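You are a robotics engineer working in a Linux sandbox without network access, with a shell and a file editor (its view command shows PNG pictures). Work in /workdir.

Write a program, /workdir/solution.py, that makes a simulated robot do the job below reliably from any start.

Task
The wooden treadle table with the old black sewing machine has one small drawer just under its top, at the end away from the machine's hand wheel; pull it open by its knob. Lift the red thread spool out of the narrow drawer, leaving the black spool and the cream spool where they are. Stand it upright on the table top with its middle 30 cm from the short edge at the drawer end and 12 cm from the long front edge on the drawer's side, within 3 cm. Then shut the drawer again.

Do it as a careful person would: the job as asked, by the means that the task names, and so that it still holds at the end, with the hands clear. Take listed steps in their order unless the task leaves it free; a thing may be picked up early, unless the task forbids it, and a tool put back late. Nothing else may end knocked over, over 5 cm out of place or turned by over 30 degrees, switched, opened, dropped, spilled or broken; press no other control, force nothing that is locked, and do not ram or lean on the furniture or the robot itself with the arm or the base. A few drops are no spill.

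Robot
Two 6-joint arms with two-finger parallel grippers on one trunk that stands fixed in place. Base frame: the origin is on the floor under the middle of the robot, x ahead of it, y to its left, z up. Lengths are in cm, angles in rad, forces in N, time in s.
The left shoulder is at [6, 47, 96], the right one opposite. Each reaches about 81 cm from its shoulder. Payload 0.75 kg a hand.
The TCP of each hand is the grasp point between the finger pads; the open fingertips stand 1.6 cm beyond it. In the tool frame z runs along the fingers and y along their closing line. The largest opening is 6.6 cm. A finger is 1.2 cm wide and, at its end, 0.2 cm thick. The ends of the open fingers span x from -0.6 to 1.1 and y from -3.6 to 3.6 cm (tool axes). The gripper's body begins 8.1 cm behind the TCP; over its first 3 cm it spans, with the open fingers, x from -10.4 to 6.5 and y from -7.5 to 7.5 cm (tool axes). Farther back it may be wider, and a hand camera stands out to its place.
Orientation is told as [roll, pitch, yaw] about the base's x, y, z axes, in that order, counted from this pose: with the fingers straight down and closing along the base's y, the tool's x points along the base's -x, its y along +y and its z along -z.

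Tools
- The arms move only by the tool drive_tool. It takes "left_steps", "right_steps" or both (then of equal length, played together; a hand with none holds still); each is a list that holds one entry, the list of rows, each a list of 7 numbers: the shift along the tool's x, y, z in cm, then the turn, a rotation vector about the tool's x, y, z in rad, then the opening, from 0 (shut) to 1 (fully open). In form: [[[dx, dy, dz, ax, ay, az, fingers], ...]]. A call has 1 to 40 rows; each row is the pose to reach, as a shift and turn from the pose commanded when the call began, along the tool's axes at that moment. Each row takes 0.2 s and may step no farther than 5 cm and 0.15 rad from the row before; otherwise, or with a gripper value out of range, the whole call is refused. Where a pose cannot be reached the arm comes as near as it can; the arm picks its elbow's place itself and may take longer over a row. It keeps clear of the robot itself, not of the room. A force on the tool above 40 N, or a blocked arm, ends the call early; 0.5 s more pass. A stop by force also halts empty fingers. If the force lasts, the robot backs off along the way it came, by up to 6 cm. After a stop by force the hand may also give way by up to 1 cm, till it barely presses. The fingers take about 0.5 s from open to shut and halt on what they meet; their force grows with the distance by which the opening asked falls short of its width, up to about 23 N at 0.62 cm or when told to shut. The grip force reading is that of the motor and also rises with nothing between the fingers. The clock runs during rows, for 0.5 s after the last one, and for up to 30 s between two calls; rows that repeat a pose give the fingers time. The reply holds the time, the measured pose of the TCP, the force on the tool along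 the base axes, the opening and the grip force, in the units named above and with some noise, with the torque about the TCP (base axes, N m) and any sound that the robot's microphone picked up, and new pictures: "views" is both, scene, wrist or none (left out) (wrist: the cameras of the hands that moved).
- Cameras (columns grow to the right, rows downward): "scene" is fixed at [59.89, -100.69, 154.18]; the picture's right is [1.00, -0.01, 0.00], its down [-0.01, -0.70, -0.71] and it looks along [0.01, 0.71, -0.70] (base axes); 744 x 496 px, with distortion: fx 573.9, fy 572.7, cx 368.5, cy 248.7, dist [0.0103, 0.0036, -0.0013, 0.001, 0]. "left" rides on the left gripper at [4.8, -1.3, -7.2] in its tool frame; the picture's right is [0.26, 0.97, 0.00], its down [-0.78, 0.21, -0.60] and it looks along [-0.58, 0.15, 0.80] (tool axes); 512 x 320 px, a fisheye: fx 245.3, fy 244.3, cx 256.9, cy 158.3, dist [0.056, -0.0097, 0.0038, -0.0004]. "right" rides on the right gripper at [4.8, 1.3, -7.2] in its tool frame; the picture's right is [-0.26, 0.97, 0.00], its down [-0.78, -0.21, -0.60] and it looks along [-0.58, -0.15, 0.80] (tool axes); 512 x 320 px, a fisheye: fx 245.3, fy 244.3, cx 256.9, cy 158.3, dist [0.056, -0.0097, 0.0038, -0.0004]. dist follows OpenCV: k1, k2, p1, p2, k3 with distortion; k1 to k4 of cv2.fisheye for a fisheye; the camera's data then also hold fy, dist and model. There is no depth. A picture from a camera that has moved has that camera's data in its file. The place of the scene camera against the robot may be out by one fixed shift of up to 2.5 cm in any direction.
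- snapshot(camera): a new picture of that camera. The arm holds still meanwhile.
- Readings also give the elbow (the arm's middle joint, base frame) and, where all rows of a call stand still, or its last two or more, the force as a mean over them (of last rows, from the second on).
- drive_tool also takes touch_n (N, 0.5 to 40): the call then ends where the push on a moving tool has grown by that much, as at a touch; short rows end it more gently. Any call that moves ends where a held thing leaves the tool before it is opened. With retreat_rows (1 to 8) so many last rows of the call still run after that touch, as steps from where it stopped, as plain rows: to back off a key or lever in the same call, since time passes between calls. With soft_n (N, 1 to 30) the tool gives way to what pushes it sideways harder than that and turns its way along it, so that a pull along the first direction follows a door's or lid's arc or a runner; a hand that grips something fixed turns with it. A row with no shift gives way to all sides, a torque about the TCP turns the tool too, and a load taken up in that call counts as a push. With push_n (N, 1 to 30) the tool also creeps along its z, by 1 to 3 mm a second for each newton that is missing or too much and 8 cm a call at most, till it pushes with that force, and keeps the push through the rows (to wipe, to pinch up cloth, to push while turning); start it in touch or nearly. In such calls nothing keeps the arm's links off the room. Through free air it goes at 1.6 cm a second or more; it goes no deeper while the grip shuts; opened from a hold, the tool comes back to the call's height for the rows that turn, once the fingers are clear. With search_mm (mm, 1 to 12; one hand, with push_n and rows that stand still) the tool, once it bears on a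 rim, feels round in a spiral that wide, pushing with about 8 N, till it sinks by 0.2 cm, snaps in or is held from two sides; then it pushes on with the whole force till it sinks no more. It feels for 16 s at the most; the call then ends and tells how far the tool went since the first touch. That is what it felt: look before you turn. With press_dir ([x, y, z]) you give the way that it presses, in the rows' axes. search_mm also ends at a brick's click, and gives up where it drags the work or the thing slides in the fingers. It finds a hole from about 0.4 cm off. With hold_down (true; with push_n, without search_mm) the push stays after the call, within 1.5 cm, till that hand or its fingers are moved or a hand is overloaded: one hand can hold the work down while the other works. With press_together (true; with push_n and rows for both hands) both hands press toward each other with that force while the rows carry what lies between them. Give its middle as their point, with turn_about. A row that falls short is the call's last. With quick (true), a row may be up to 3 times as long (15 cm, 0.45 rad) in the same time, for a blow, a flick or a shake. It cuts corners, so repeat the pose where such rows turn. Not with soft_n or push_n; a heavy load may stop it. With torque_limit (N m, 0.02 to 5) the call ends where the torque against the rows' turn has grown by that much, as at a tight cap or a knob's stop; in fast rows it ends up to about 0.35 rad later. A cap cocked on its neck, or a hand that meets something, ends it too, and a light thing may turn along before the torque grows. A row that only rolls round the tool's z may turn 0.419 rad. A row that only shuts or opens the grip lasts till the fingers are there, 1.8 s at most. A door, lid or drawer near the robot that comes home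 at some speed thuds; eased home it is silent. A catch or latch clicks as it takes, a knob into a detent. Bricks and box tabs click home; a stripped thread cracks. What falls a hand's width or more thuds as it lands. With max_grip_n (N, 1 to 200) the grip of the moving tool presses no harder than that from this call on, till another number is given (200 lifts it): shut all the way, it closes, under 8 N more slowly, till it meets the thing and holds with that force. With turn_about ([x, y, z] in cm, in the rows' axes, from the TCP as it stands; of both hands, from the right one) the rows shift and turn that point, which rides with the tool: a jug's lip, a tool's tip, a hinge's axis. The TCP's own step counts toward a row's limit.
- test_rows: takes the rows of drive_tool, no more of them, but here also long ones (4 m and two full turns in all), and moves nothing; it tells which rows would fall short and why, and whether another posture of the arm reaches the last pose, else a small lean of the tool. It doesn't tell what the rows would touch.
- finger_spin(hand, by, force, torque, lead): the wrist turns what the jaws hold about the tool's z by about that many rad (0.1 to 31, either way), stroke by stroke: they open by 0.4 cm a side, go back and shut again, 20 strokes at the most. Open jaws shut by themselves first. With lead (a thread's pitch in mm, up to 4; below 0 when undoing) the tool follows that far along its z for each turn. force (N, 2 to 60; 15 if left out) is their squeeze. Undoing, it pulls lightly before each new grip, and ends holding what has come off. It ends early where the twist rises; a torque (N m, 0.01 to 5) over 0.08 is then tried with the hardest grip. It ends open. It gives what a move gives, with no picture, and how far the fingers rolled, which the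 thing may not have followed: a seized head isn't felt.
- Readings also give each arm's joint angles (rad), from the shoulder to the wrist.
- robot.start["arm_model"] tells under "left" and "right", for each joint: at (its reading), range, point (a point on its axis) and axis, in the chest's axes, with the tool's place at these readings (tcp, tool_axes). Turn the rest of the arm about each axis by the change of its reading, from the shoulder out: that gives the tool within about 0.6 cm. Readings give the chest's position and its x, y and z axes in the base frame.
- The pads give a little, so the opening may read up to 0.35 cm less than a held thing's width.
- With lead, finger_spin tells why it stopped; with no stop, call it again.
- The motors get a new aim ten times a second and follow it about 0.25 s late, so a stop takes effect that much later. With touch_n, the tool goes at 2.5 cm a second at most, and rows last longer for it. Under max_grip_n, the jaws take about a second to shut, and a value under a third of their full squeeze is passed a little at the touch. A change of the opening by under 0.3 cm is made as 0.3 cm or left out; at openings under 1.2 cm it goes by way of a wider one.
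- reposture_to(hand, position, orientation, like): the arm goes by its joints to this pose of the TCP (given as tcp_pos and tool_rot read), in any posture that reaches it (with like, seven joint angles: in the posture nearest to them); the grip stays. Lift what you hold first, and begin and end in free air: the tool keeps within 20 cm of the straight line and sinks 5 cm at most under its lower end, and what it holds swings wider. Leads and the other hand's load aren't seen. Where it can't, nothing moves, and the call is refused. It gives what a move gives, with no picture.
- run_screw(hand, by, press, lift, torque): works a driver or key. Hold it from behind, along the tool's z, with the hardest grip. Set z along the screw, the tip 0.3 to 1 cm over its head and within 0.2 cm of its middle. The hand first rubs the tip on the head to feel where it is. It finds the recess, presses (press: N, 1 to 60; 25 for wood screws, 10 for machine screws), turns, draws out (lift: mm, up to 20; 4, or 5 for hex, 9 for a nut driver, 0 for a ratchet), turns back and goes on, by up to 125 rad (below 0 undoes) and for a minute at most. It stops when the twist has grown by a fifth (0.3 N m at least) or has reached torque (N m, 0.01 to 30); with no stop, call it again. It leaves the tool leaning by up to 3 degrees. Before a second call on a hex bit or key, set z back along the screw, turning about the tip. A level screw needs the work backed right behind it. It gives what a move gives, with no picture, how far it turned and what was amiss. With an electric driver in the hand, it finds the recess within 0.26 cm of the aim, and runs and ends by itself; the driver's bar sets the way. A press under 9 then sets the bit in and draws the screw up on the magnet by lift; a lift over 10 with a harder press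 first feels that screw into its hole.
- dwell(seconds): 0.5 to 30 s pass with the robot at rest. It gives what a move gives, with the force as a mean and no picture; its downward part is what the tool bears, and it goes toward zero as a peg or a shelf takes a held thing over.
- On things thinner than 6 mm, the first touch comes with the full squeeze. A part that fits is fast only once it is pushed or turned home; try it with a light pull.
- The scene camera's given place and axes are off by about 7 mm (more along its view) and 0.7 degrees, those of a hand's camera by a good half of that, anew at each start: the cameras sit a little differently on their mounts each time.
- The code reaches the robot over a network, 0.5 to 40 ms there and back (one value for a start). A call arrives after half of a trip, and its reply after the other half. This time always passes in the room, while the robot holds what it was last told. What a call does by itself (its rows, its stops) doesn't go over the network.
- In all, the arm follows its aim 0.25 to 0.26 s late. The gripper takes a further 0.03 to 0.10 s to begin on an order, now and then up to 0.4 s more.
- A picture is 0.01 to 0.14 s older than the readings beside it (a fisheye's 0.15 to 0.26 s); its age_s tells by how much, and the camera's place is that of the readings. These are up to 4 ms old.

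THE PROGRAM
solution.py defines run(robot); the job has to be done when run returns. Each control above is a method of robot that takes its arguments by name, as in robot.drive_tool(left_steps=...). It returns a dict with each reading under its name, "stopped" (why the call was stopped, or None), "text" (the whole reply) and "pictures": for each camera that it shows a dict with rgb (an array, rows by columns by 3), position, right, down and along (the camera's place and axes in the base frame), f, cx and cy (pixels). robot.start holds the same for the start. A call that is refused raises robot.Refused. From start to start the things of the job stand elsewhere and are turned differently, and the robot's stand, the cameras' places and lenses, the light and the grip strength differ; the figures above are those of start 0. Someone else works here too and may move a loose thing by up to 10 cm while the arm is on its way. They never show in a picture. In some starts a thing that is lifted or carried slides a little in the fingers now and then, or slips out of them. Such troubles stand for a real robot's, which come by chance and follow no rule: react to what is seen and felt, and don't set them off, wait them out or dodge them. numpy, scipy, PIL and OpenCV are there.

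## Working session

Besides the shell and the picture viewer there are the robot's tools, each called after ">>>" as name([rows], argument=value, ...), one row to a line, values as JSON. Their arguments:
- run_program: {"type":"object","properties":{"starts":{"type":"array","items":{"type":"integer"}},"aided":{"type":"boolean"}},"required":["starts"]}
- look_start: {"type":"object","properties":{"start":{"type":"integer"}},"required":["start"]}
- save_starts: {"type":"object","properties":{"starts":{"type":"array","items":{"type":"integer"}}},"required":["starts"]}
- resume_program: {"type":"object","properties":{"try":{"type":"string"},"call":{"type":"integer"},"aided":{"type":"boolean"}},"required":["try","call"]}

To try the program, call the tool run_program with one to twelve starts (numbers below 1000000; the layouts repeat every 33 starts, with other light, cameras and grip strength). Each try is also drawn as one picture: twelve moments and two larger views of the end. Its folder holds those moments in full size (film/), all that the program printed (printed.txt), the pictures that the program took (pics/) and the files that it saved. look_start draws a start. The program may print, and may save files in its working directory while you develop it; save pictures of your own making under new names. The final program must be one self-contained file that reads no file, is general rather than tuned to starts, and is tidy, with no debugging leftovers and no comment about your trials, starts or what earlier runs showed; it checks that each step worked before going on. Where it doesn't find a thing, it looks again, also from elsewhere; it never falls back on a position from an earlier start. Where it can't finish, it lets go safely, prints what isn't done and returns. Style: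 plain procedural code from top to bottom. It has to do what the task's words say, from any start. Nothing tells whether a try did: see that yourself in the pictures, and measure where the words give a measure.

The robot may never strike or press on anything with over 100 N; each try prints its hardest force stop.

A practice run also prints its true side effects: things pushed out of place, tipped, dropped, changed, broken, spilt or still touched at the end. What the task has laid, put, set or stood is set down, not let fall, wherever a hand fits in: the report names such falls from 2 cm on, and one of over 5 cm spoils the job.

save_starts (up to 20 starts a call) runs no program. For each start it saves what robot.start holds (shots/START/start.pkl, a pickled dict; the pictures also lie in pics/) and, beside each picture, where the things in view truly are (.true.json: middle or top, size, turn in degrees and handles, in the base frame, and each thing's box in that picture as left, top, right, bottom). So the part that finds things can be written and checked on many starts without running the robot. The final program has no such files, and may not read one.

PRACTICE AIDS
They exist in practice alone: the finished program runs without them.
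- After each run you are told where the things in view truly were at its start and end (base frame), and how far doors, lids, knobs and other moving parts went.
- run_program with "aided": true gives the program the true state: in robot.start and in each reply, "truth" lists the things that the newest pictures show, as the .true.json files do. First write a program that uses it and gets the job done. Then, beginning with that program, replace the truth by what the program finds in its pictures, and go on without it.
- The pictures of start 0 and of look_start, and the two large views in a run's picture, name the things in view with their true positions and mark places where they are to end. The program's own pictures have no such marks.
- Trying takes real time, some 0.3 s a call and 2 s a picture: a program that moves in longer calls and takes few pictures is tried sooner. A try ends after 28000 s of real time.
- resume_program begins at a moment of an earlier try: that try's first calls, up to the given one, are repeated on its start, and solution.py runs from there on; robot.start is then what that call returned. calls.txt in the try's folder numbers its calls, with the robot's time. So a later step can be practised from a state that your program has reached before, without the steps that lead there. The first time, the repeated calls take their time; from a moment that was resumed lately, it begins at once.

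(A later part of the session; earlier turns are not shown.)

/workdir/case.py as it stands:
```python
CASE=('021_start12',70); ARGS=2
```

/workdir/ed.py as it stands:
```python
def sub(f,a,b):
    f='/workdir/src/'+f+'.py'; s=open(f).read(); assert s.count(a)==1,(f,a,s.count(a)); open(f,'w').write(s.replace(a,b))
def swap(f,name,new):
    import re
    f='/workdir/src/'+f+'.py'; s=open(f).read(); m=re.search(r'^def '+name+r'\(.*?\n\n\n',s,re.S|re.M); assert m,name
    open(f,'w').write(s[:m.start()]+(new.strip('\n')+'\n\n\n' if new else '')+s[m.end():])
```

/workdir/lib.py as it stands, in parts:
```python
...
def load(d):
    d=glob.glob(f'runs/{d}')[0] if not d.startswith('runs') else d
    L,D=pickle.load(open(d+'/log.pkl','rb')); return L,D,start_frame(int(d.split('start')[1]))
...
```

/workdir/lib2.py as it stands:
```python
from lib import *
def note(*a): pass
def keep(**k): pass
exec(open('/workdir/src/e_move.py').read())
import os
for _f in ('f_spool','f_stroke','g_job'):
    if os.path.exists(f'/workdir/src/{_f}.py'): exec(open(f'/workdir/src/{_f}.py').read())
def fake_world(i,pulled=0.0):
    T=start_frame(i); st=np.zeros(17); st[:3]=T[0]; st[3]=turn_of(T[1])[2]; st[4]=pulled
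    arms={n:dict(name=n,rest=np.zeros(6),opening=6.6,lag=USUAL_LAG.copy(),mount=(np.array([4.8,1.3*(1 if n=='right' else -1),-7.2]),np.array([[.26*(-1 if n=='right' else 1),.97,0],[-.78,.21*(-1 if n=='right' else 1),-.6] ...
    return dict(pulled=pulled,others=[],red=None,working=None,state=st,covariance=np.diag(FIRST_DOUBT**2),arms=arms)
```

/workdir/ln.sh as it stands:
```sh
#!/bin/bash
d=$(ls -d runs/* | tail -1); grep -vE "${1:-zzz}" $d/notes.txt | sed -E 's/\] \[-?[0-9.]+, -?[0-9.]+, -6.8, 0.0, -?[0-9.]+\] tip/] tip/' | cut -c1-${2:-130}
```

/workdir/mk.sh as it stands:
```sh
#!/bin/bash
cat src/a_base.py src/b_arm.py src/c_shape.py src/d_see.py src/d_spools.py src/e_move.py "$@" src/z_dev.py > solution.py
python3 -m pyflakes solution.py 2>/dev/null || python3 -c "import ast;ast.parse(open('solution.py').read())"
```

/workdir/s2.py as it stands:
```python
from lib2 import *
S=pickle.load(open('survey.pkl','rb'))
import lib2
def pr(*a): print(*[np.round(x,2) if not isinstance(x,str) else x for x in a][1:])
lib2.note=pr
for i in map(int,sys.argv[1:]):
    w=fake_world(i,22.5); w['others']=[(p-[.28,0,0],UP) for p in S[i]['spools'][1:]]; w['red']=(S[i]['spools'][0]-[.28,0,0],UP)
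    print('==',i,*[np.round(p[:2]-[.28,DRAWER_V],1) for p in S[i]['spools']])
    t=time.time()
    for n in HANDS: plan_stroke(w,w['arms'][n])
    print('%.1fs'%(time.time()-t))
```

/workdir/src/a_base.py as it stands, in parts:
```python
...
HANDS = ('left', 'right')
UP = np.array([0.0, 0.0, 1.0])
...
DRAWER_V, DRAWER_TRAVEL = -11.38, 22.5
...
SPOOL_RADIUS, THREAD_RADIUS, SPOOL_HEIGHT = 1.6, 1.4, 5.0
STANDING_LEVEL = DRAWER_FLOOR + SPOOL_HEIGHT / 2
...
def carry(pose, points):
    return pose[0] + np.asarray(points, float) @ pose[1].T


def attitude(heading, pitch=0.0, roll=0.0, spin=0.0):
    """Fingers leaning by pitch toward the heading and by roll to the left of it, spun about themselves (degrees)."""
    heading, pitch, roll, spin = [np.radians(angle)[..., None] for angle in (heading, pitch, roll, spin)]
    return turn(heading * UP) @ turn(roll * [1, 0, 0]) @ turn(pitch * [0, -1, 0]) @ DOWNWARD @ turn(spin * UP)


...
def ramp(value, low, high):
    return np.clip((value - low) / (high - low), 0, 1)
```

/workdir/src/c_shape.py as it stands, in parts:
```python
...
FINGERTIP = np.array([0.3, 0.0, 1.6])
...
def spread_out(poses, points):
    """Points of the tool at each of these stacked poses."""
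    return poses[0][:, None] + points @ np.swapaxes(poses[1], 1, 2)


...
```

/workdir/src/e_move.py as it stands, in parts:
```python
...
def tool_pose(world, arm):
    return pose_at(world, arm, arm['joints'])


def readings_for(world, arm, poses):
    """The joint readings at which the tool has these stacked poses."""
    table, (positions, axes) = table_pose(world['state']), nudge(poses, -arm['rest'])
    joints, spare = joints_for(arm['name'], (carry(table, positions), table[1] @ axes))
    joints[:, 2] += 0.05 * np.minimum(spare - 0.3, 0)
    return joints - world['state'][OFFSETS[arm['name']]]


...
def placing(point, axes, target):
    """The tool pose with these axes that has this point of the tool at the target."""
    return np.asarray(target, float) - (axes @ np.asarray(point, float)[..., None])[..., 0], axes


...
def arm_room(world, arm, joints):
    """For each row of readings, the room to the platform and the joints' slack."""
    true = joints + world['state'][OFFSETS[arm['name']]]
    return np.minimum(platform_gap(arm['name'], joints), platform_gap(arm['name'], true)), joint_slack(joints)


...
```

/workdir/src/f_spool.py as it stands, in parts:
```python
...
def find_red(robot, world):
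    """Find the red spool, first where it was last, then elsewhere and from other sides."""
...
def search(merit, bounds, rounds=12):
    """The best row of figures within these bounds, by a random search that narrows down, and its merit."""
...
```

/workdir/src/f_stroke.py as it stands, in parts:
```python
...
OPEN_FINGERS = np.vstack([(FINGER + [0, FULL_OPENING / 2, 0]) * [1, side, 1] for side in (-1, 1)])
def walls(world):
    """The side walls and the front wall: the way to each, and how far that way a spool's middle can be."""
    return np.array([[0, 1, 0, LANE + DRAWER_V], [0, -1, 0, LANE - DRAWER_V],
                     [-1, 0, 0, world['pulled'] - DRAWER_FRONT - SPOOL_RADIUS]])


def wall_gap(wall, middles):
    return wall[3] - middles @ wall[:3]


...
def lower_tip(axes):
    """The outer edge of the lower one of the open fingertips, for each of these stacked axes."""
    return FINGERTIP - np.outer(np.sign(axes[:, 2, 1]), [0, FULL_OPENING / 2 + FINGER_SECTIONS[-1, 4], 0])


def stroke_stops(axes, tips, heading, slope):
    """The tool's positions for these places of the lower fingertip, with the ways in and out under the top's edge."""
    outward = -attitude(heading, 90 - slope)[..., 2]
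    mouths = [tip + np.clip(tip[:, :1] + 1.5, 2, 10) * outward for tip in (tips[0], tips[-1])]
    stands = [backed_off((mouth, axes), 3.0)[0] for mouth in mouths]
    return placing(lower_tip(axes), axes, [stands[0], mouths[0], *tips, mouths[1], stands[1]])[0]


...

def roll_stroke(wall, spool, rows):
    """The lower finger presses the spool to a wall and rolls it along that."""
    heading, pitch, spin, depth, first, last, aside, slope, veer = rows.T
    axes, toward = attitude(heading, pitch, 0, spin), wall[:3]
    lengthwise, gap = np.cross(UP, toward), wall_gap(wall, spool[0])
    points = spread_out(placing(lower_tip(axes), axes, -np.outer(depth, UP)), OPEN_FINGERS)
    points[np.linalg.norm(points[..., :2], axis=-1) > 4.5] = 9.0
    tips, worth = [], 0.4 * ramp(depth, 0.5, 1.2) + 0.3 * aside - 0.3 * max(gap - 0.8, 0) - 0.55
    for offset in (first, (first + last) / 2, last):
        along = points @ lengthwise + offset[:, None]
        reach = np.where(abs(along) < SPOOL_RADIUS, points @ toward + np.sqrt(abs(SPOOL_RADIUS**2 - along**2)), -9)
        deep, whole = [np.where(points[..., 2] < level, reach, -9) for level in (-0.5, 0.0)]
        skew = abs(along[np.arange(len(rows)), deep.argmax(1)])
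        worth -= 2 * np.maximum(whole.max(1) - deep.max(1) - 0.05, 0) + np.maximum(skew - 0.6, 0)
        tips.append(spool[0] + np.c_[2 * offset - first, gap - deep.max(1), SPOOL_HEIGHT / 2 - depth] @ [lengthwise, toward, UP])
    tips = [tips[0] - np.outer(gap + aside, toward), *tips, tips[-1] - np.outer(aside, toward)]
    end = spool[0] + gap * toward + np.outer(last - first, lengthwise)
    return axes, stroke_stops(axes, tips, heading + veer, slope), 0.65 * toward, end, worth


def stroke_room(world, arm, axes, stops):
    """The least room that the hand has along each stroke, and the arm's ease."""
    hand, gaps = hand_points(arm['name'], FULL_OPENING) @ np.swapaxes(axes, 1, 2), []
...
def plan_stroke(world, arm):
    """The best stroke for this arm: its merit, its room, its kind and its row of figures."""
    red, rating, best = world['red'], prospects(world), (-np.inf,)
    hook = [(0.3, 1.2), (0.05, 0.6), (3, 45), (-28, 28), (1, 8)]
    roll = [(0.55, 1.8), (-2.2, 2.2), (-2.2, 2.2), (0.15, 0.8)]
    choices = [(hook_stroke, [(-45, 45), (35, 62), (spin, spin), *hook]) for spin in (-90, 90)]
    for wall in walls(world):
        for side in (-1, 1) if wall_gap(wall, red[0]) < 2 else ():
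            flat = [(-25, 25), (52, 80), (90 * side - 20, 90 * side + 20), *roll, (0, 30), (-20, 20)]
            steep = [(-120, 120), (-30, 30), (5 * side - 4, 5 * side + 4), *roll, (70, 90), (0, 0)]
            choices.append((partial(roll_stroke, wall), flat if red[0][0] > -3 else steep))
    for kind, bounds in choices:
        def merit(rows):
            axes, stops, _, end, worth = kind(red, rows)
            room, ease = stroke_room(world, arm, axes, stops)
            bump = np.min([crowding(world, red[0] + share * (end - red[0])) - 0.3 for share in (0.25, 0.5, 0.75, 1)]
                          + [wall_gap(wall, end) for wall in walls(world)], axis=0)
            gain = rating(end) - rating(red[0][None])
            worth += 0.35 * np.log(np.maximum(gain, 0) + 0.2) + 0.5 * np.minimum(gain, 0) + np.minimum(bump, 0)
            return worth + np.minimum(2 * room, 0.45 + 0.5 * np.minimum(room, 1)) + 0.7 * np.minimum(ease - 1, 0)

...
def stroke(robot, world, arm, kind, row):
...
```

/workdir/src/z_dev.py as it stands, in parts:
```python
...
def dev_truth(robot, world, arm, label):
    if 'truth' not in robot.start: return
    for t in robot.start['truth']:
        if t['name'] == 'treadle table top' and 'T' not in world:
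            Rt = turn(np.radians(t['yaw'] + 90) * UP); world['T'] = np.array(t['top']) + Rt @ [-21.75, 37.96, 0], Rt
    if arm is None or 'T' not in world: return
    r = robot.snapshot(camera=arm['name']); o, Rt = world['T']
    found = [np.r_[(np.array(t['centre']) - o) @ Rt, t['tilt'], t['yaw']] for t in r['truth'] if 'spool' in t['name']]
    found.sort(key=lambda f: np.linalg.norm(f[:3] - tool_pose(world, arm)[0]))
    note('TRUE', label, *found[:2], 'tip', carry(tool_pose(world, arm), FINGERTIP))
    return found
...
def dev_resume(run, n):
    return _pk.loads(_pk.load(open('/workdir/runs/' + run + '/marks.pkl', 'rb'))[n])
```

View /workdir/z.png

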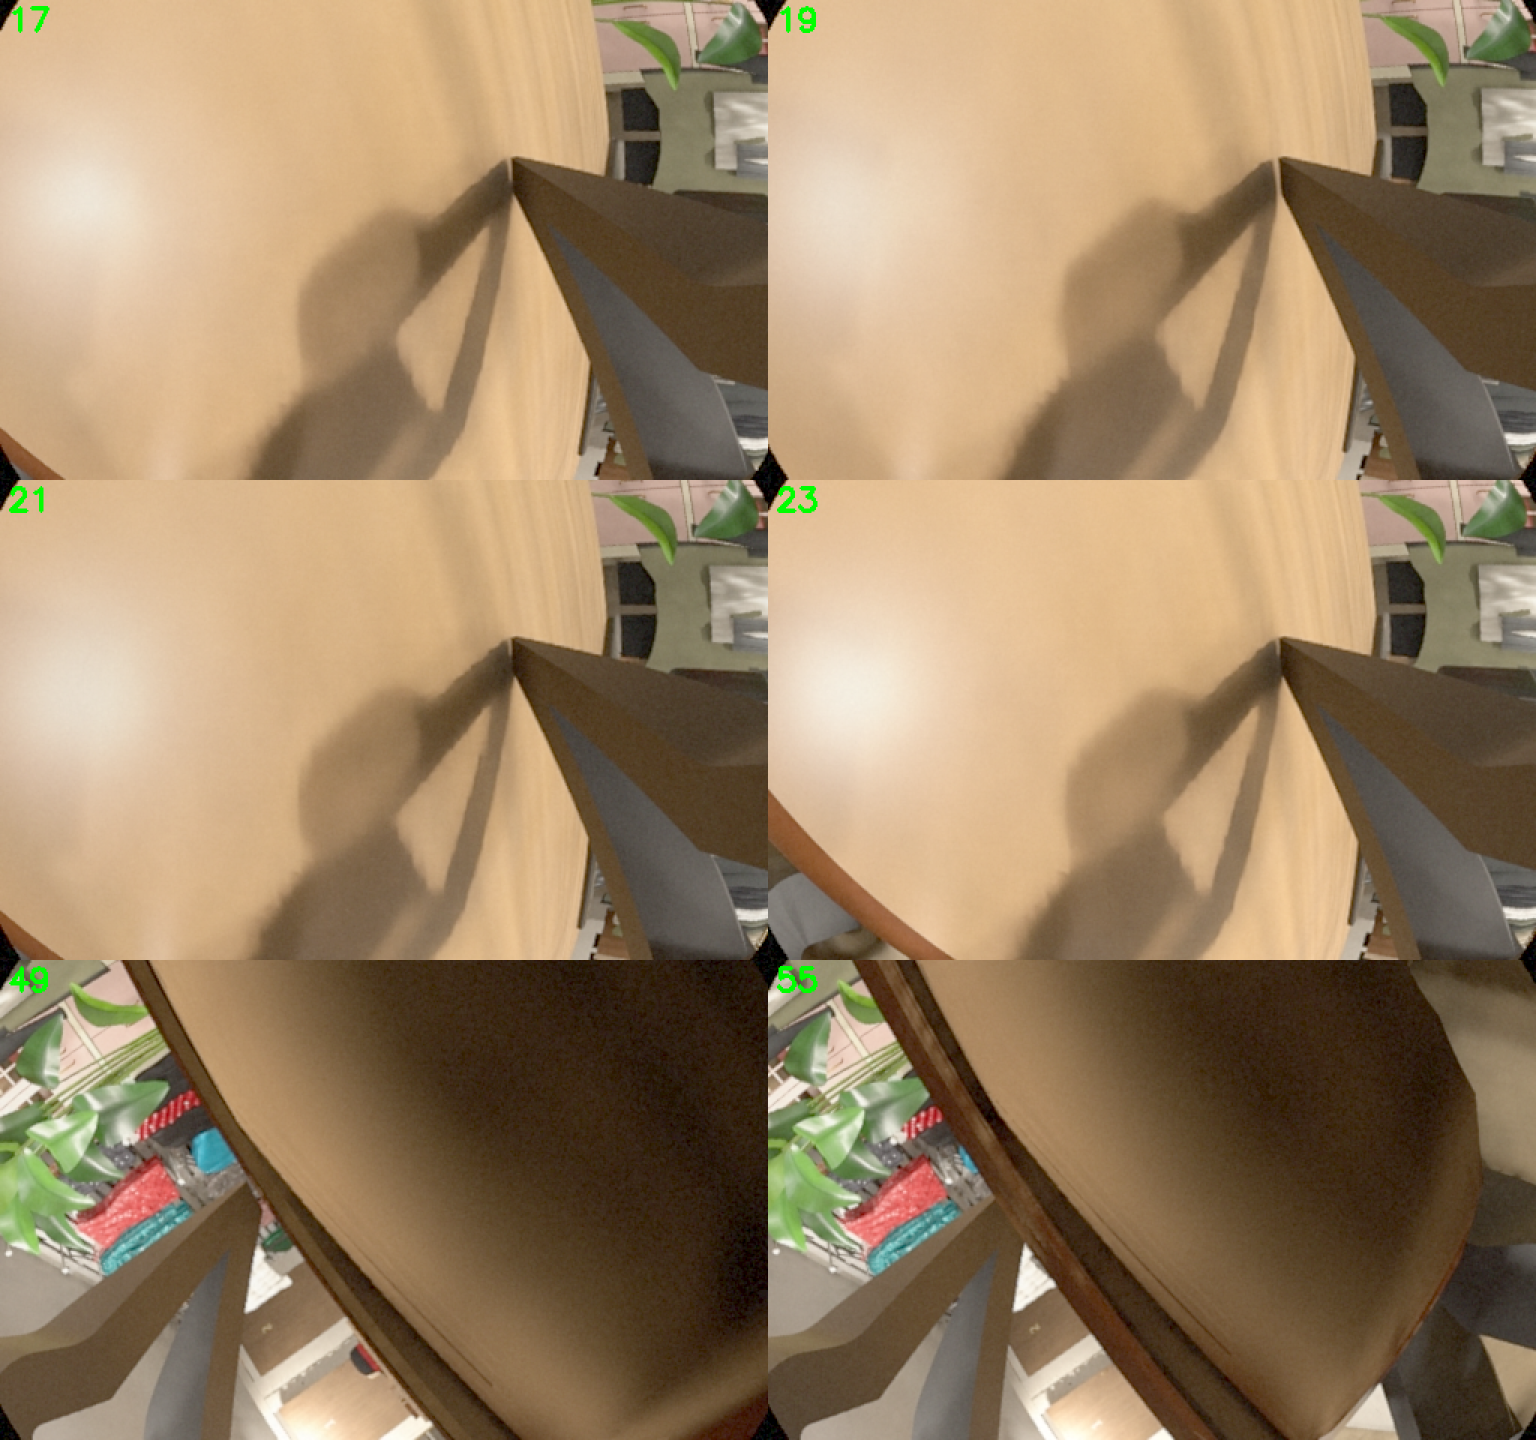

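```bash
cd /workdir && cat > e10.py <<'EOF'
def run(robot):
    world = dev_resume(*CASE); arm = world['arms'][world['working']]
    for row in ARGS:
        wall = min(walls(world), key=lambda wall: wall_gap(wall, world['red'][0])); kind = partial(roll_stroke, wall); row = np.array(row, float)
        axes, stops, _, end, worth = kind(world['red'], row[None])
        note('coax row', row, world['red'][0], stroke_room(world, arm, axes, stops), worth, end)
        stroke(robot, world, arm, kind, row)
        t = dev_truth(robot, world, arm, 'after')[0]; world['red'] = t[:3] * [1, 1, 0] + [0, 0, STANDING_LEVEL], UP
EOF
python3 - <<'EOF'
import sys; sys.path.insert(0,'/workdir')
from ed import *
sub('z_dev',"'tip', carry(tool_pose(world, arm), FINGERTIP))","'tip', carry(tool_pose(world, arm), FINGERTIP), *(['low', carry(tool_pose(world, arm), lower_tip(tool_pose(world, arm)[1][None])[0])] if 'lower_tip' in globals() else []))")
sub('z_dev',"*found[:2], 'tip'","*found[:1], 'tip'")
EOF
echo "CASE=('021_start19',48); ARGS=[(7,56,96,1.2,0.14,0.72,0.4,20,8),(7,56,96,1.2,-0.7,0.4,0.4,20,8),(0,56,90,0.8,-1.6,-0.2,0.4,20,8)]" > case.py; ./mk.sh src/f_spool.py src/f_stroke.py e10.py case.py
```

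```text
(no output)
```

>>> resume_program(try="021_start19", call=48, aided=true)

```text
start 19: the program ran to its end; ended at 113 s after 25 calls; force stops 0; side effects: none; picture: runs/026_start19/film.png
truly, at the start (base frame, cm): treadle table drawer middle [59.1, 5.8, 68.4], slid to 0.0 (shut 0.0, open 22.5); treadle table top top [75.5, -16.5, 76.0], turned -70.0 degrees
truly, at the end (base frame, cm): treadle table drawer middle [38.0, -1.9, 68.4], slid to 22.5 (shut 0.0, open 22.5); thread spool middle [42.4, 2.9, 69.2], turned 65.0 degrees; treadle table top top [75.5, -16.5, 76.0], turned -70.0 degrees; thread spool middle [36.1, -4.6, 69.2], turned -88.0 degrees; thread spool middle [49.5, 0.3, 69.2], turned -90.0 degrees
truly, parts that move: treadle table drawer slides from 0 (shut) to 225 (open) mm: 0 at the start, 0 to 225 on the way, 225 at the end
```

```bash
cd /workdir && ./ln.sh "path|vantage|coax plan|feel|look" 170
```

```text
[0] coax row [7.0, 56.0, 96.0, 1.2, 0.14, 0.72, 0.4, 20.0, 8.0] [-2.79, -8.41, -6.8] (array([-0.63524342]), array([2.93391331])) [-0.03] [[-3.37, -8.41, -6.8]]
[3] red again [-2.81, -8.48, -6.8, -0.02, -0.07, 37.62, 1.0]
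[5] red again [-2.93, -8.45, -6.8, -0.12, 0.03, 38.51, 1.0]
[9] TRUE beside [-2.72, -8.41, -6.8, 0.0, 69.0] tip [-0.61, -10.8, -1.66] low [-2.59, -10.67, -4.64]
[10]   pressed [0.93, -0.89, 0.84] [-2.7, -15.8, 15.5]
[11] TRUE pressed [-2.44, -8.51, -6.8, 0.0, 79.0] tip [-0.09, -10.89, -1.69] low [-2.05, -10.76, -4.68]
[12]   dragged [0.97, -0.86, 0.85] [10.2, 4.5, -0.8]
[13] TRUE dragged [-2.72, -8.41, -6.8, 0.0, 68.0] tip [-0.63, -10.84, -1.68] low [-2.6, -10.69, -4.67]
[14]   dragged [0.79, -0.86, 0.73] [7.4, 1.8, 0.9]
[15] TRUE dragged [-2.72, -8.41, -6.8, 0.0, 65.0] tip [-1.39, -10.76, -1.81] low [-3.37, -10.67, -4.79]
[18] TRUE out [-11.2, -13.3, -6.8, 0.0, -88.0] tip [-5.74, -11.88, -0.33] low [-7.81, -11.76, -3.25]
[19] TRUE after [-11.2, -13.3, -6.8, 0.0, -88.0] tip [-5.74, -11.88, -0.33] low [-7.81, -11.76, -3.25]
[19] coax row [7.0, 56.0, 96.0, 1.2, -0.7, 0.4, 0.4, 20.0, 8.0] [-11.2, -13.3, -6.8] (array([-0.50955749]), array([0.72845851])) [-0.71] [[-10.1, -14.35, -6.8]]
[21] red again [-11.8, -13.54, -6.8, -0.6, -0.24, 4.78, 0.6]
[22] TRUE after [-11.2, -13.3, -6.8, 0.0, -88.0] tip [-13.21, -11.54, 0.93] low [-15.24, -11.39, -2.01]
[22] coax row [0.0, 56.0, 90.0, 0.8, -1.6, -0.2, 0.4, 20.0, 8.0] [-11.2, -13.3, -6.8] (array([-0.56786919]), array([0.41201549])) [-1.5] [[-9.8, -14.35, -6.8]]
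[24] red again [-11.84, -13.17, -6.8, -0.64, 0.13, 4.48, 0.71]
[25] TRUE after [-11.2, -13.3, -6.8, 0.0, -88.0] tip [-13.84, -11.82, 1.1] low [-15.85, -11.82, -1.86]
```

```bash
cd /workdir && cat > e10.py <<'EOF'
def run(robot):
    world = dev_resume(*CASE); arm = world['arms'][world['working']]
    for pitch, depth, first, last in ARGS:
        wall = min(walls(world), key=lambda wall: wall_gap(wall, world['red'][0])); kind = partial(roll_stroke, wall)
        sign = -np.cross(UP, wall[:3])[0]; first, last = -sign * first, -sign * last
        def merit(rows):
            axes, stops, _, end, worth = kind(world['red'], rows); room, ease = stroke_room(world, arm, axes, stops)
            return worth + 2 * np.minimum(room, 0.5) + 0.7 * np.minimum(ease - 1, 0)
        row = max((search(merit, [(-25, 25), (pitch - 3, pitch + 3), (s - 12, s + 12), (depth, depth), (first, first), (last, last), (0.3, 0.6), (0, 30), (-20, 20)]) for s in (-90, 90)), key=lambda p: p[1])[0]
        axes, stops, _, end, worth = kind(world['red'], row[None])
        note('coax row', row, world['red'][0], *stroke_room(world, arm, axes, stops), worth, end)
        stroke(robot, world, arm, kind, row)
        find_red(robot, world)
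EOF
echo "CASE=('021_start1',65); ARGS=[(58,1.1,0.5,-0.6),(58,0.8,1.6,0.2)]" > case.py; ./mk.sh src/f_spool.py src/f_stroke.py e10.py case.py
```

```text
(no output)
```

>>> resume_program(try="021_start1", call=65, aided=true)

```text
start 1: the program ran to its end; ended at 191 s after 50 calls; force stops 0; side effects: none; picture: runs/027_start1/film.png
truly, at the start (base frame, cm): treadle table drawer middle [59.1, 5.9, 68.4], slid to 0.0 (shut 0.0, open 22.5); treadle table top top [75.5, -16.5, 76.0], turned -70.0 degrees
truly, at the end (base frame, cm): treadle table drawer middle [38.0, -1.8, 68.4], slid to 22.5 (shut 0.0, open 22.5); thread spool middle [45.3, -1.4, 69.2], turned 100.0 degrees; treadle table top top [75.5, -16.5, 76.0], turned -70.0 degrees; thread spool middle [39.2, 0.4, 69.2], turned -90.0 degrees; thread spool middle [29.3, -3.7, 69.2], turned -89.0 degrees
truly, parts that move: treadle table drawer slides from 0 (shut) to 225 (open) mm: 0 at the start, 0 to 225 on the way, 225 at the end
```

```bash
cd /workdir && ./ln.sh "path|vantage|coax plan|look|standing" 170
```

```text
[0] coax row [1.01, 55.0, -78.0, 1.1, 0.5, -0.6, 0.6, 14.79, 6.86] [0.95, -14.18, -6.8] [-0.2] [2.44] [-0.03] [[-0.15, -14.35, -6.8]]
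[2] red again [0.92, -14.18, -6.8, -0.03, -0.0, 18.74, 0.6]
[4] red again [0.91, -14.14, -6.8, -0.01, 0.04, 23.94, 0.77]
[5]   feel [-0.21, -11.84, -1.23] [-0.05, -0.09, -0.07] [-9.6, -13.6, 7.9] 
[6]   feel [0.38, -11.8, -1.31] [0.03, -0.08, 0.13] [-8.3, -13.4, 8.4] 
[7]   feel [0.97, -11.75, -1.4] [0.1, 0.02, 0.04] [-9.2, -13.0, 8.5] 
[8]   feel [1.56, -11.7, -1.48] [-0.07, 0.12, 0.03] [-9.1, -12.7, 9.6] 
[9]   feel [2.15, -11.66, -1.56] [-0.01, 0.06, 0.1] [-11.0, -13.7, 9.1] 
[10] TRUE beside [0.92, -14.2, -6.8, 0.0, -4.0] tip [3.42, -11.87, -2.43] low [1.4, -11.16, -5.3]
[11]   pressed [-0.26, 0.75, 0.05] [5.8, 18.2, -11.0]
[12] TRUE pressed [0.79, -14.26, -6.8, 0.0, -1.0] tip [3.16, -12.61, -2.49] low [1.13, -11.89, -5.34]
[13]   dragged [-0.24, 0.72, 0.11] [9.7, 15.3, -10.1]
[14] TRUE dragged [0.35, -14.31, -6.8, 0.0, 20.0] tip [2.09, -12.77, -2.42] low [0.07, -12.05, -5.29]
[15]   dragged [-0.18, 0.51, 0.1] [9.2, 13.4, -9.6]
[16] TRUE dragged [0.03, -14.3, -6.8, 0.0, 35.0] tip [1.05, -13.12, -2.43] low [-0.98, -12.4, -5.29]
[19] TRUE out [0.03, -14.3, -6.8, 0.0, 35.0] tip [-2.06, -12.46, 0.56] low [-4.08, -11.77, -2.32]
[25] red in drawer [0.16, -14.33, -6.8, 0.0, 0.0, 1.0, 86.23, 42.07] [0.13, -14.32, -6.8, 0.0, 0.0, 1.0, 86.25, 41.92]
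[25] coax row [4.03, 55.0, -80.74, 0.8, 1.6, 0.2, 0.32, 26.2, -7.92] [0.13, -14.32, -6.8] [0.22] [2.34] [-0.47] [[-1.27, -14.35, -6.8]]
[29] red again [0.13, -14.35, -6.8, -0.0, -0.03, 20.35, 0.62]
[30]   feel [0.12, -11.97, -0.36] [0.02, 0.07, -0.08] [-9.3, -12.8, 7.3] 
[31]   feel [0.71, -11.93, -0.58] [0.1, 0.05, 0.12] [-9.7, -12.7, 8.6] 
[32]   feel [1.3, -11.89, -0.81] [-0.06, -0.11, -0.15] [-9.2, -12.8, 8.7] 
[33]   feel [1.9, -11.85, -1.03] [-0.08, -0.08, 0.0] [-9.2, -10.8, 9.2] 
[34]   feel [2.49, -11.81, -1.25] [-0.1, 0.09, -0.06] [-9.6, -12.6, 7.7] 
[35] TRUE beside [0.03, -14.3, -6.8, 0.0, 35.0] tip [3.69, -11.93, -2.27] low [1.63, -11.5, -5.16]
[36]   pressed [0.15, 0.81, 0.7] [7.4, 16.6, -11.6]
[37] TRUE pressed [0.04, -13.99, -6.5, 9.0, 35.0] tip [3.95, -12.15, -1.5] low [1.92, -11.72, -4.41]
[38]   dragged [-0.01, 0.93, 0.59] [8.3, 16.3, -10.3]
[39] TRUE dragged [-0.59, -13.97, -6.6, 8.0, 63.0] tip [2.4, -12.18, -1.6] low [0.36, -11.76, -4.51]
[40]   dragged [0.12, 0.92, 0.7] [8.0, 14.4, -9.7]
[41] TRUE dragged [-1.19, -13.86, -6.5, 11.0, 86.0] tip [1.13, -12.31, -1.49] low [-0.9, -11.89, -4.41]
[44] TRUE out [-1.46, -13.44, -6.8, 0.0, 100.0] tip [-1.92, -12.03, 1.82] low [-3.96, -11.59, -1.08]
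[50] red in drawer [-1.46, -13.43, -6.8, 0.0, 0.0, 1.0, 96.02, 34.64] [-1.47, -13.42, -6.8, 0.0, 0.0, 1.0, 95.19, 34.33]
```

```bash
cd /workdir && cat > s4.py <<'EOF'
from lib2 import *
S=pickle.load(open('survey.pkl','rb'))
for i in (12,17,4):
  w=fake_world(i,22.5)
  for n in HANDS:
    for spin in (-90,90):
      print(i,n,spin)
      for pitch in (58,64,70):
        out=[]
        for h in (-15,-5,5,15):
            ax=attitude(np.array([h]),pitch,0,spin); j=readings_for(w,w['arms'][n],placing(lower_tip(ax),ax,[[6.4,DRAWER_V+1.5,-5.4]])); p,s=arm_room(w,w['arms'][n],j)
            j2=readings_for(w,w['arms'][n],placing(lower_tip(ax),ax,[[-1.5,DRAWER_V+1,-3.5]])); p2,s2=arm_room(w,w['arms'][n],j2)
            out.append('%5.1f %5.1f|%5.1f %5.1f'%(p[0],s[0],p2[0],s2[0]))
        print('   ',pitch,*out,np.round(j[0],2),sep='   ')
EOF
python3 s4.py | grep -v "^4 right" | head -50
```

```text
12 left -90
      58    10.8   1.6|  6.7   2.3    10.8   0.3|  6.6   1.4    11.0  -1.7|  6.5  -0.4    11.8  -3.8|  6.6  -3.4   [-1.02  1.45  0.34  1.02  1.47  2.87]
      64     9.1   1.2|  5.0   2.2     9.1  -0.2|  4.6   0.8     9.5  -2.4|  4.5  -1.2    10.4  -4.2|  5.2  -3.8   [-1.04  1.48  0.31  1.11  1.51  2.83]
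      70     7.6   0.7|  3.0   1.6     7.7  -0.8|  2.7   0.1     8.2  -3.2|  2.7  -2.1     9.3  -4.7|  3.9  -4.3   [-1.06  1.51  0.29  1.21  1.55  2.79]
12 left 90
      58    10.8   1.4|  6.7   2.4    10.8  -0.0|  6.6   1.0    11.1  -2.3|  6.5  -0.9    12.1  -3.8|  7.1  -3.4   [-1.02  1.45  0.31  1.02  1.47 -0.27]
      64     9.1   1.0|  4.9   1.9     9.2  -0.5|  4.6   0.5     9.6  -3.0|  4.5  -1.7    10.8  -4.2|  5.7  -3.8   [-1.04  1.48  0.28  1.11  1.51 -0.31]
      70     7.6   0.4|  2.9   1.3     7.8  -1.1|  2.7  -0.2     8.3  -4.0|  2.7  -2.7     9.6  -4.7|  4.4  -4.2   [-1.06  1.51  0.26  1.21  1.55 -0.35]
12 right -90
      58     9.8  -2.1|  6.7   2.4    10.6  -0.4|  6.8   3.4    11.7   0.7|  7.4   3.8    13.0   1.2|  8.6   2.7   [ 0.93  1.11  1.14 -1.91  0.29  0.52]
      64     8.3  -2.2|  4.9   2.1     9.1  -0.4|  5.1   3.1    10.2   0.6|  5.9   3.8    11.6   1.2|  7.3   3.5   [ 0.94  1.12  1.2  -2.3   0.4   0.92]
      70     6.9  -2.5|  3.0   1.5     7.7  -0.8|  3.7   2.6     8.9   0.3|  4.8   3.3    10.5   0.9|  6.1   2.9   [ 0.95  1.14  1.24 -2.49  0.54  1.11]
12 right 90
      58     9.9  -1.7|  6.7   2.1    10.8  -0.1|  6.9   2.7    11.9   0.8|  7.7   3.6    13.3   1.1|  9.0   2.7   [ 0.92  1.11  1.15 -1.95  0.28 -2.58]
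      64     8.4  -1.8|  5.0   2.3     9.3  -0.2|  5.3   3.2    10.4   0.7|  6.2   3.9    11.9   1.3|  7.6   3.3   [ 0.93  1.11  1.21 -2.33  0.4  -2.2 ]
      70     7.0  -2.1|  3.1   1.7     7.9  -0.5|  3.9   2.7     9.1   0.4|  5.0   3.4    10.8   1.0|  6.4   2.8   [ 0.94  1.13  1.26 -2.52  0.54 -2.01]
17 left -90
      58    11.4   3.2|  6.7   3.4    11.4   2.3|  6.8   3.0    11.8   1.0|  7.4   2.2    12.4  -0.6|  7.8   0.7   [-0.97  1.24  0.85  1.07  1.31  2.68]
      64     9.7   2.7|  5.0   3.8     9.7   1.8|  5.1   2.8    10.2   0.4|  5.6   1.5    11.0  -1.4|  6.0  -0.1   [-1.    1.29  0.81  1.16  1.38  2.64]
      70     8.1   2.1|  3.4   3.2     8.2   1.1|  3.5   2.1     8.8  -0.3|  3.7   0.7     9.8  -2.3|  4.2  -1.1   [-1.02  1.35  0.75  1.24  1.45  2.62]
17 left 90
      58    11.4   3.0|  6.7   4.1    11.4   2.0|  6.9   3.1    11.9   0.7|  7.6   1.9    12.6  -1.1|  7.9   0.3   [-0.97  1.27  0.79  1.06  1.33 -0.43]
      64     9.6   2.6|  5.1   3.6     9.8   1.5|  5.3   2.6    10.3   0.1|  5.6   1.2    11.2  -1.9|  6.1  -0.5   [-1.    1.32  0.74  1.15  1.39 -0.47]
      70     8.1   2.0|  3.4   3.0     8.3   0.9|  3.5   1.9     8.9  -0.6|  3.7   0.5    10.0  -2.8|  4.4  -1.5   [-1.02  1.39  0.68  1.23  1.46 -0.49]
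17 right -90
      58    10.1  -3.7|  5.7  -0.1     9.9  -3.8|  6.6   1.4    10.9  -2.4|  7.4   2.4    12.3  -1.1|  8.6   2.4   [ 0.98  1.27  0.78 -1.25  0.33 -0.13]
      64     8.3  -4.2|  3.9  -0.3     8.3  -4.3|  4.8   1.2     9.6  -2.1|  5.9   2.2    11.1  -0.9|  7.1   2.9   [ 0.99  1.26  0.88 -1.81  0.35  0.42]
      70     6.7  -4.7|  2.0  -0.8     7.1  -4.7|  2.9   0.8     8.4  -2.1|  4.1   1.8    10.0  -1.0|  5.5   2.5   [ 1.    1.27  0.94 -2.17  0.45  0.79]
17 right 90
      58    10.0  -3.8|  5.9   0.3    10.0  -3.9|  6.8   1.2    11.2  -2.0|  7.7   1.9    12.6  -1.0|  9.0   2.3   [ 0.97  1.26  0.8  -1.29  0.32  3.04]
      64     8.2  -4.2|  4.0   0.0     8.5  -4.1|  5.0   1.4     9.8  -1.8|  6.1   2.3    11.4  -0.8|  7.4   3.0   [ 0.98  1.25  0.9  -1.85  0.35 -2.68]
      70     6.6  -4.7|  2.1  -0.4     7.3  -3.9|  3.1   1.0     8.6  -1.9|  4.3   1.9    10.3  -0.9|  5.8   2.6   [ 0.99  1.26  0.96 -2.2   0.45 -2.32]
4 left -90
      58    16.5   0.4| 12.1   0.7    15.0   1.7| 10.5   3.4    13.9   2.4|  9.4   4.2    13.0   1.7|  9.0   3.8   [-0.92  1.09  1.19  1.58  0.61  2.68]
      64    15.3   0.0| 10.9   0.5    13.7   2.6|  9.1   2.7    12.4   2.1|  8.0   4.8    11.4   1.4|  7.4   4.4   [-0.94  1.11  1.23  1.78  0.69  2.47]
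      70    14.2  -0.2|  9.4   0.3    12.5   2.1|  7.8   2.3    11.0   1.7|  6.6   4.3    10.0   1.0|  5.6   3.8   [-0.96  1.13  1.26  1.94  0.79  2.32]
4 left 90
      58    16.2   0.7| 11.7   0.9    14.8   1.7| 10.2   3.4    13.7   2.2|  9.2   4.2    12.9   1.5|  8.9   4.7   [-0.93  1.1   1.16  1.55  0.62 -0.44]
      64    14.9   0.2| 10.5   0.6    13.4   2.5|  8.8   2.8    12.2   2.0|  7.8   4.8    11.3   1.2|  7.3   4.2   [-0.95  1.12  1.21  1.76  0.69 -0.65]
      70    13.9  -0.0|  9.1   0.4    12.2   2.1|  7.6   2.4    10.8   1.6|  6.4   4.3     9.9   0.8|  5.5   3.7   [-0.97  1.15  1.23  1.91  0.79 -0.8 ]
      58    17.4  -3.5| 14.6  -3.1    15.1  -3.6| 11.7  -3.2    13.1  -3.7|  8.9  -3.3    11.8  -3.8|  6.7  -3.4   [ 1.03  1.45  0.3  -1.08  1.12  0.05]
      64    16.3  -3.8| 13.6  -3.5    13.7  -4.0| 10.3  -3.6    11.5  -4.1|  7.2  -3.7    10.2  -4.2|  4.8  -3.8   [ 1.05  1.48  0.31 -1.2   1.14  0.14]
      70    15.2  -4.2| 12.7  -3.9    12.4  -4.4|  9.1  -4.0    10.0  -4.5|  5.7  -4.1     8.8  -4.7|  3.1  -4.3   [ 1.07  1.51  0.3  -1.33  1.16  0.23]
      58    16.9  -3.5| 12.6  -3.1    14.6  -3.6| 11.1  -3.2    12.8  -3.7|  8.4  -3.3    11.7  -3.8|  6.3  -3.4   [ 1.03  1.45  0.33 -1.08  1.11 -3.09]
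      64    15.8  -3.9| 11.8  -3.5    13.2  -4.0|  9.7  -3.6    11.2  -4.1|  6.7  -3.7    10.1  -4.3|  4.5  -3.8   [ 1.05  1.48  0.33 -1.2   1.13 -3.  ]
      70    14.7  -4.3| 11.0  -3.9    11.9  -4.4|  8.5  -4.0     9.7  -4.6|  5.1  -4.2     8.8  -4.7|  2.9  -4.3   [ 1.07  1.52  0.33 -1.33  1.16 -2.91]
```

```bash
cd /workdir && python3 - <<'EOF'
import pickle
s=pickle.load(open('shots/0/start.pkl','rb'))
for n in ('left','right'):
    m=s['arm_model'][n]
    js=m['joints'] if isinstance(m,dict) and 'joints' in m else m
    print([j['range'] for j in js] if isinstance(js,list) else m.keys())
EOF
grep -h "SHORT" runs/*/notes.txt | cut -c1-260 | head
```

```text
dict_keys(['at', 'range', 'point', 'axis', 'slides', 'tcp', 'tool_axes'])
dict_keys(['at', 'range', 'point', 'axis', 'slides', 'tcp', 'tool_axes'])
[53] SHORT ["row 2 (row 2: the arm would meet the robot's body; short by 0.4 cm and 0.0 rad)"]
[57] SHORT ["row 1 (row 1: the arm would meet the robot's body; short by 1.6 cm and 0.017 rad)"]
[59] SHORT ["row 1 (row 1: the arm would meet the robot's body; short by 1.9 cm and 0.017 rad)"]
[17] SHORT ["row 1 (row 1: the arm would meet the robot's body; short by 0.9 cm and 0.017 rad)"]
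[19] SHORT ["row 1 (row 1: the arm would meet the robot's body; short by 2.5 cm and 0.035 rad)"]
[22] SHORT ['row 4 (row 4: joint 6 at its end (1 is at the shoulder); short by 0.5 cm and 0.087 rad)']
[39] SHORT ['row 9 (row 9: joint 6 at its end (1 is at the shoulder); short by 0.4 cm and 0.035 rad)']
[41] SHORT ['row 1 (row 1: joint 6 at its end (1 is at the shoulder); short by 1.3 cm and 0.07 rad)']
[44] SHORT ["row 17 (row 17: the arm would meet the robot's body; short by 0.9 cm and 0.07 rad)"]
[148] SHORT ['row 12 (row 12: joint 2 at its end (1 is at the shoulder); short by 0.8 cm and 0.0 rad)']
```

```bash
cd /workdir && python3 - <<'EOF'
import pickle,numpy as np
s=pickle.load(open('shots/0/start.pkl','rb'))
for n in ('left','right'): print(np.round(s['arm_model'][n]['range'],3).tolist())
EOF
grep -l "joint 2 at its end" runs/*/notes.txt; python3 - <<'EOF'
import pickle,glob,numpy as np
for d in glob.glob('/workdir/runs/*/notes.txt'):
    if 'joint 2 at its end' in open(d).read():
        L,D=pickle.load(open(d.replace('notes.txt','log.pkl'),'rb'))
        print(d,[ (k,v) for k,v in L[148][2].items() if 'joint' in k])
mx=0
for d in glob.glob('/workdir/runs/02*/log.pkl'):
    L,D=pickle.load(open(d,'rb'))
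    for e in L:
        for n in ('left','right'):
            j=e[2].get(n+'_joint angles')
            if j is not None: mx=max(mx,j[1])
print(mx)
EOF
```

```text
[[-3.054, 3.054], [-1.815, 1.222], [0.0, 0.0], [0.035, 3.107], [-3.054, 3.054], [-1.833, 2.199], [-3.054, 3.054]]
[[-3.054, 3.054], [-1.815, 1.222], [0.0, 0.0], [0.035, 3.107], [-3.054, 3.054], [-1.833, 2.199], [-3.054, 3.054]]
runs/018_start27/notes.txt
/workdir/runs/018_start27/notes.txt [('left_joint angles', [0.26, -0.323, 0.0, 1.901, 0.002, 1.555, 0.26]), ('right_joint angles', [0.894, 1.229, 0.0, 0.595, 0.199, 1.545, 0.553]), ("right joints allow a turn about the tool's z of", [2.443, -3.491])]
1.175
```

```bash
cd /workdir && cat > /tmp/e.py <<'EOF'
from ed import *
swap('f_stroke','roll_stroke','''
def roll_stroke(wall, spool, rows):
    """The lower fingertip presses the spool to a wall and rolls it along that."""
    heading, pitch, spin, depth, first, last, aside, slope, veer = rows.T
    axes, toward = attitude(heading, pitch, 0, spin), wall[:3]
    lengthwise, gap = np.cross(UP, toward), wall_gap(wall, spool[0])
    points = spread_out(placing(lower_tip(axes), axes, -np.outer(depth, UP)), OPEN_FINGERS)
    points[np.linalg.norm(points[..., :2], axis=-1) > 4.5] = 9.0
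    tips, worth = [], 0.6 * ramp(depth, 0.7, 1.25) + 0.3 * aside - 0.3 * max(gap - 0.8, 0) - 0.75
    for offset in (first, (first + last) / 2, last):
        along = points @ lengthwise + offset[:, None]
        reach = np.where(abs(along) < SPOOL_RADIUS, points @ toward + np.sqrt(abs(SPOOL_RADIUS**2 - along**2)), -9)
        # Only the finger's inner edge, which is every other point, bites, and only below the spool's flange.
        biting, touching = np.where(points[..., 2] < -0.45, reach, -9)[:, ::2], np.where(points[..., 2] < 0, reach, -9)
        ahead = along[np.arange(len(rows)), 2 * biting.argmax(1)] * np.sign(last - first)
        worth -= 2 * np.maximum(touching.max(1) - biting.max(1) - 0.08, 0) + 2 * np.maximum(abs(ahead + 0.27) - 0.6, 0)
        shift = np.c_[2 * offset - first, gap - biting.max(1), SPOOL_HEIGHT / 2 - depth]
        tips.append(spool[0] + shift @ [lengthwise, toward, UP])
    tips = [tips[0] - np.outer(gap + aside, toward), *tips, tips[-1] - np.outer(aside, toward)]
    end = spool[0] + gap * toward + np.outer(last - first, lengthwise)
    return axes, stroke_stops(axes, tips, heading + veer, slope), 0.65 * toward, end, worth
''')
sub('f_stroke','''            return worth + np.minimum(2 * room, 0.45 + 0.5 * np.minimum(room, 1)) + 0.7 * np.minimum(ease - 1, 0)''',
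'''            worth += np.minimum(2 * room, 0.4 + 0.4 * np.minimum(room, 1))
            return worth + np.minimum(1.5 * ease - 0.7, 0.12 * np.minimum(ease, 1.5) - 0.15)''')
sub('f_stroke','roll = [(0.55, 1.8), (-2.2, 2.2), (-2.2, 2.2), (0.15, 0.8)]','roll = [(0.7, 1.8), (-1.6, 1.6), (-1.6, 1.6), (0.15, 0.8)]')
EOF
PYTHONPATH=. python3 /tmp/e.py
sed -i "s/def pr(\*a): print/def pr(*a):\n    if a[3]>float(os.environ.get('TH',-9)): print/" s2.py
export OMP_NUM_THREADS=1 TH=-0.6; (python3 s2.py 12 8 6 16 28 > o0.txt 2>&1 & python3 s2.py 22 23 4 17 30 > o1.txt 2>&1; wait); cat o0.txt o1.txt
```

```text
== 12 [5.6 2.9] [-7.  -2.6] [ 5.  -2.7]
left 8 -0.59 room -0.78 ease 0.55 worth 0.32 end [-2.2  1.6] [  0.41  51.86 -90.     1.     0.49   4.74   8.71   7.93]
left 8 -0.6 room -0.78 ease 1.25 worth 0.28 end [-0.98  2.55] [-9.81 51.6  90.    1.07  0.47  9.73 12.48  6.62]
left 9 -0.19 room 0.42 ease 0.49 worth -0.07 end [5.64 2.97] [  -7.54   62.26 -104.23    1.16    0.82    0.82    0.57   13.45   17.53]
left 9 -0.16 room 0.41 ease 0.56 worth -0.04 end [5.63 2.97] [-10.39  63.29  76.14   1.25   0.97   0.97   0.36  24.36  -2.04]
right 9 0.11 room 0.35 ease 1.07 worth 0.03 end [5.48 2.97] [  8.28  61.04 -92.     1.45   0.23   0.38   0.61  16.34 -15.46]
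right 9 0.24 room 0.26 ease 0.84 worth -0.03 end [5.17 2.97] [ 2.24 58.72 88.37  1.37 -0.01  0.45  0.4  23.06  2.37]
8.3s
== 8 [2.4 1.1] [-5.5  1.2] [-17.2   1.2]
left 8 0.65 room 0.16 ease 2.6 worth -0.25 end [-2.7  -0.97] [  4.65  62.   -90.     0.86   0.05  16.34  17.59   5.5 ]
left 8 0.63 room 0.23 ease 2.73 worth -0.31 end [-1.96 -0.22] [ 0.05 61.97 90.    0.71  0.05 12.38 16.88  4.55]
8.5s
== 6 [-17.3   2.8] [-11.2  -1.1] [ 0.8 -1.1]
left 8 0.08 room 0.11 ease 1.29 worth 0.04 end [-17.8    1.94] [29.87 35.   90.    0.85  0.6  25.07 28.    1.  ]
left 9 0.0 room 0.7 ease 1.55 worth 0.0 end [-17.19   2.97] [ 25.97 -15.05  -8.91   1.35   0.57   0.48   0.5   86.66   0.  ]
left 9 0.17 room 0.9 ease 1.57 worth 0.09 end [-17.29   2.97] [-65.66  -3.03   4.77   1.42  -0.74  -0.71   0.8   73.2    0.  ]
left 9 1.05 room 0.8 ease 3.26 worth 0.09 end [-17.46   1.77] [ 7.82 -3.99 -5.82  1.48 -0.65  0.37  0.8  71.77  0.  ]
left 9 1.08 room 0.95 ease 1.51 worth 0.05 end [-17.46   1.74] [-75.12 -11.23   8.65   1.28  -0.27   0.79   0.68  81.75   0.  ]
right 8 -0.0 room 0.09 ease 0.69 worth 0.12 end [-17.85   1.97] [29.98 35.   90.    0.88  0.6   3.97 24.88  1.  ]
right 9 0.08 room 0.88 ease 2.72 worth 0.01 end [-17.19   2.97] [102.49  29.96  -8.92   1.27  -0.06  -0.14   0.52  73.55   0.  ]
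right 9 0.21 room 1.15 ease 1.98 worth 0.09 end [-17.37   2.97] [114.75  17.88   2.84   1.47  -1.02  -0.92   0.8   70.29   0.  ]
right 9 0.83 room 0.44 ease 1.49 worth -0.04 end [-17.46   1.57] [-78.68   0.15  -9.     1.69  -0.31   0.91   0.37  89.84   0.  ]
right 9 1.15 room 0.93 ease 1.7 worth 0.07 end [-17.46   1.51] [95.26 25.75  7.63  1.44 -0.49  0.79  0.73 86.15  0.  ]
13.0s
== 16 [5.  2.5] [-13.1   2.9] [-1.1  2.9]
right 9 -0.09 room -0.01 ease 1.08 worth 0.04 end [4.04 2.97] [  15.38   58.39 -102.07    1.45   -1.13   -0.21    0.62   25.94  -17.28]
right 9 0.04 room 0.09 ease 1.28 worth -0.06 end [4.04 2.97] [ 12.85  59.82  81.91   1.31  -0.8    0.12   0.29  15.75 -19.43]
8.7s
== 28 [ 2.7 -1.8] [-3.3 -2.8] [-15.3  -2.8]
left 8 0.15 room -0.06 ease 0.4 worth -0.4 end [-4.51  1.72] [-17.81  62.   -90.     0.3    0.05  24.21  -8.39   7.98]
left 8 -0.03 room -0.18 ease 0.47 worth -0.21 end [-2.05  0.52] [-21.67  62.    90.     0.68   0.05  22.    -4.63   5.25]
left 9 -0.44 room 0.22 ease 0.86 worth -0.41 end [ 1.79 -2.97] [-15.58  52.   -91.95   0.98   0.74  -0.13   0.48   9.72  13.67]
left 9 -0.35 room 0.14 ease 1.09 worth -0.19 end [ 1.79 -2.97] [-20.65  53.28  94.44   1.12   0.66  -0.2    0.69  10.95  17.34]
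right 8 0.73 room 0.16 ease 1.67 worth -0.41 end [-4.64  1.46] [ -0.97  62.   -90.     0.7    0.05  15.26 -23.12   8.  ]
right 8 0.74 room 0.16 ease 1.57 worth -0.4 end [-4.65  1.46] [ -5.66  62.    90.     0.55   0.05  17.37 -18.38   8.  ]
right 9 -0.33 room 0.25 ease 1.31 worth -0.42 end [ 1.79 -2.97] [-11.06  54.15 -77.39   0.9    0.58  -0.28   0.75  16.58 -19.09]
right 9 -0.37 room 0.16 ease 1.14 worth -0.26 end [ 1.79 -2.97] [-13.27  58.47 108.77   1.05   0.79  -0.07   0.71  10.86  -8.83]
8.5s
== 22 [6.  2.1] [-10.   -1.6] [ 1.9 -1.5]
left 8 -0.58 room -0.8 ease 0.94 worth 0.33 end [-1.99  2.53] [ -8.75  54.91 -90.     1.08   0.48  12.69   5.59   8.  ]
left 8 -0.52 room -0.78 ease 1.4 worth 0.33 end [-1.49  2.91] [-17.19  43.46  90.     0.9    0.59  10.48  10.94   7.53]
9.1s
== 23 [ 4.  -2.1] [-13.1   2.9] [-1.1  2.9]
left 8 -0.04 room -0.35 ease 1.92 worth -0.11 end [-3.99 -1.79] [ -1.45  62.   -90.     0.93   0.05  16.26  -0.85   8.  ]
left 8 -0.17 room -0.35 ease 1.88 worth -0.11 end [-1.6  -2.08] [-2.36 62.   90.    0.89  0.05 21.05  2.01  5.61]
left 9 -0.12 room -0.05 ease 0.7 worth -0.12 end [ 2.12 -2.97] [  4.26  58.61 -71.15   1.24   1.47  -0.42   0.18  14.31  13.11]
left 9 -0.47 room 0.26 ease 2.54 worth -0.18 end [ 4.01 -2.97] [ 5.24 57.22 75.45  1.03 -0.71 -0.7   0.77  4.91  5.34]
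8.7s
== 4 [5.7 2.9] [-7.6 -2.5] [ 4.4 -2.5]
left 8 -0.54 room -0.79 ease 0.66 worth 0.35 end [-2.18  1.29] [ 13.57  55.14 -90.     0.96   0.49  13.35  -2.3    8.  ]
left 8 -0.44 room -0.79 ease 1.51 worth 0.34 end [-1.75  1.21] [ 9.5  51.81 90.    1.04  0.49  9.46  3.03  7.59]
left 9 0.05 room 0.54 ease 2.43 worth -0.0 end [5.66 2.97] [ -2.37  62.44 -97.52   1.25   0.78   0.78   0.5   17.22  -2.41]
left 9 -0.0 room 0.55 ease 1.87 worth -0.05 end [5.66 2.97] [-7.87 63.3  80.81  1.25  0.62  0.62  0.33 17.24 15.04]
8.8s
== 17 [2.6 1.5] [-5.5  1.2] [-17.2   1.2]
left 8 0.62 room 0.25 ease 1.7 worth -0.32 end [-0.96  1.6 ] [  0.    61.03 -90.     0.31   0.07  12.37  -1.32   3.55]
left 8 0.61 room 0.25 ease 1.44 worth -0.32 end [-0.95  1.46] [-0.22 61.76 90.    0.39  0.09  3.17  1.12  3.55]
right 8 0.2 room 0.03 ease 0.4 worth -0.42 end [-3.59 -1.95] [ 18.81  62.   -90.     0.3    0.05  18.32  10.46   7.09]
right 8 -0.14 room -0.01 ease 0.42 worth -0.4 end [0.27 0.32] [17.28 62.   90.    0.33  0.05  4.97 10.03  2.61]
9.1s
== 30 [-2.6 -2.9] [-1.3  2.5] [-13.4   2.5]
left 8 1.62 room 0.82 ease 1.5 worth 0.38 end [-7.76 -1.93] [ -9.93  54.14 -90.     0.9    0.6   10.25  -0.43   5.25]
left 8 1.47 room 0.48 ease 1.51 worth 0.36 end [-8.2  -1.97] [-2.15 46.61 90.    0.9   0.6  12.02 -6.96  5.68]
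left 9 0.68 room 0.31 ease 2.66 worth -0.01 end [-3.96 -2.97] [ -6.75  58.02 -84.17   1.26   0.97  -0.39   0.46  27.08 -10.74]
left 9 0.64 room 0.25 ease 1.51 worth -0.01 end [-3.85 -2.97] [-13.    56.24  91.67   1.25   0.93  -0.32   0.48   9.38  -2.69]
right 8 1.07 room 0.66 ease 0.4 worth 0.18 end [-5.72 -2.87] [ 22.52  48.36 -90.     0.91   0.6    3.72 -22.55   3.13]
right 8 0.98 room 0.34 ease 0.4 worth 0.21 end [-7.12 -2.85] [ 20.06  51.74  90.     0.91   0.6   31.82 -20.35   4.52]
8.9s
```

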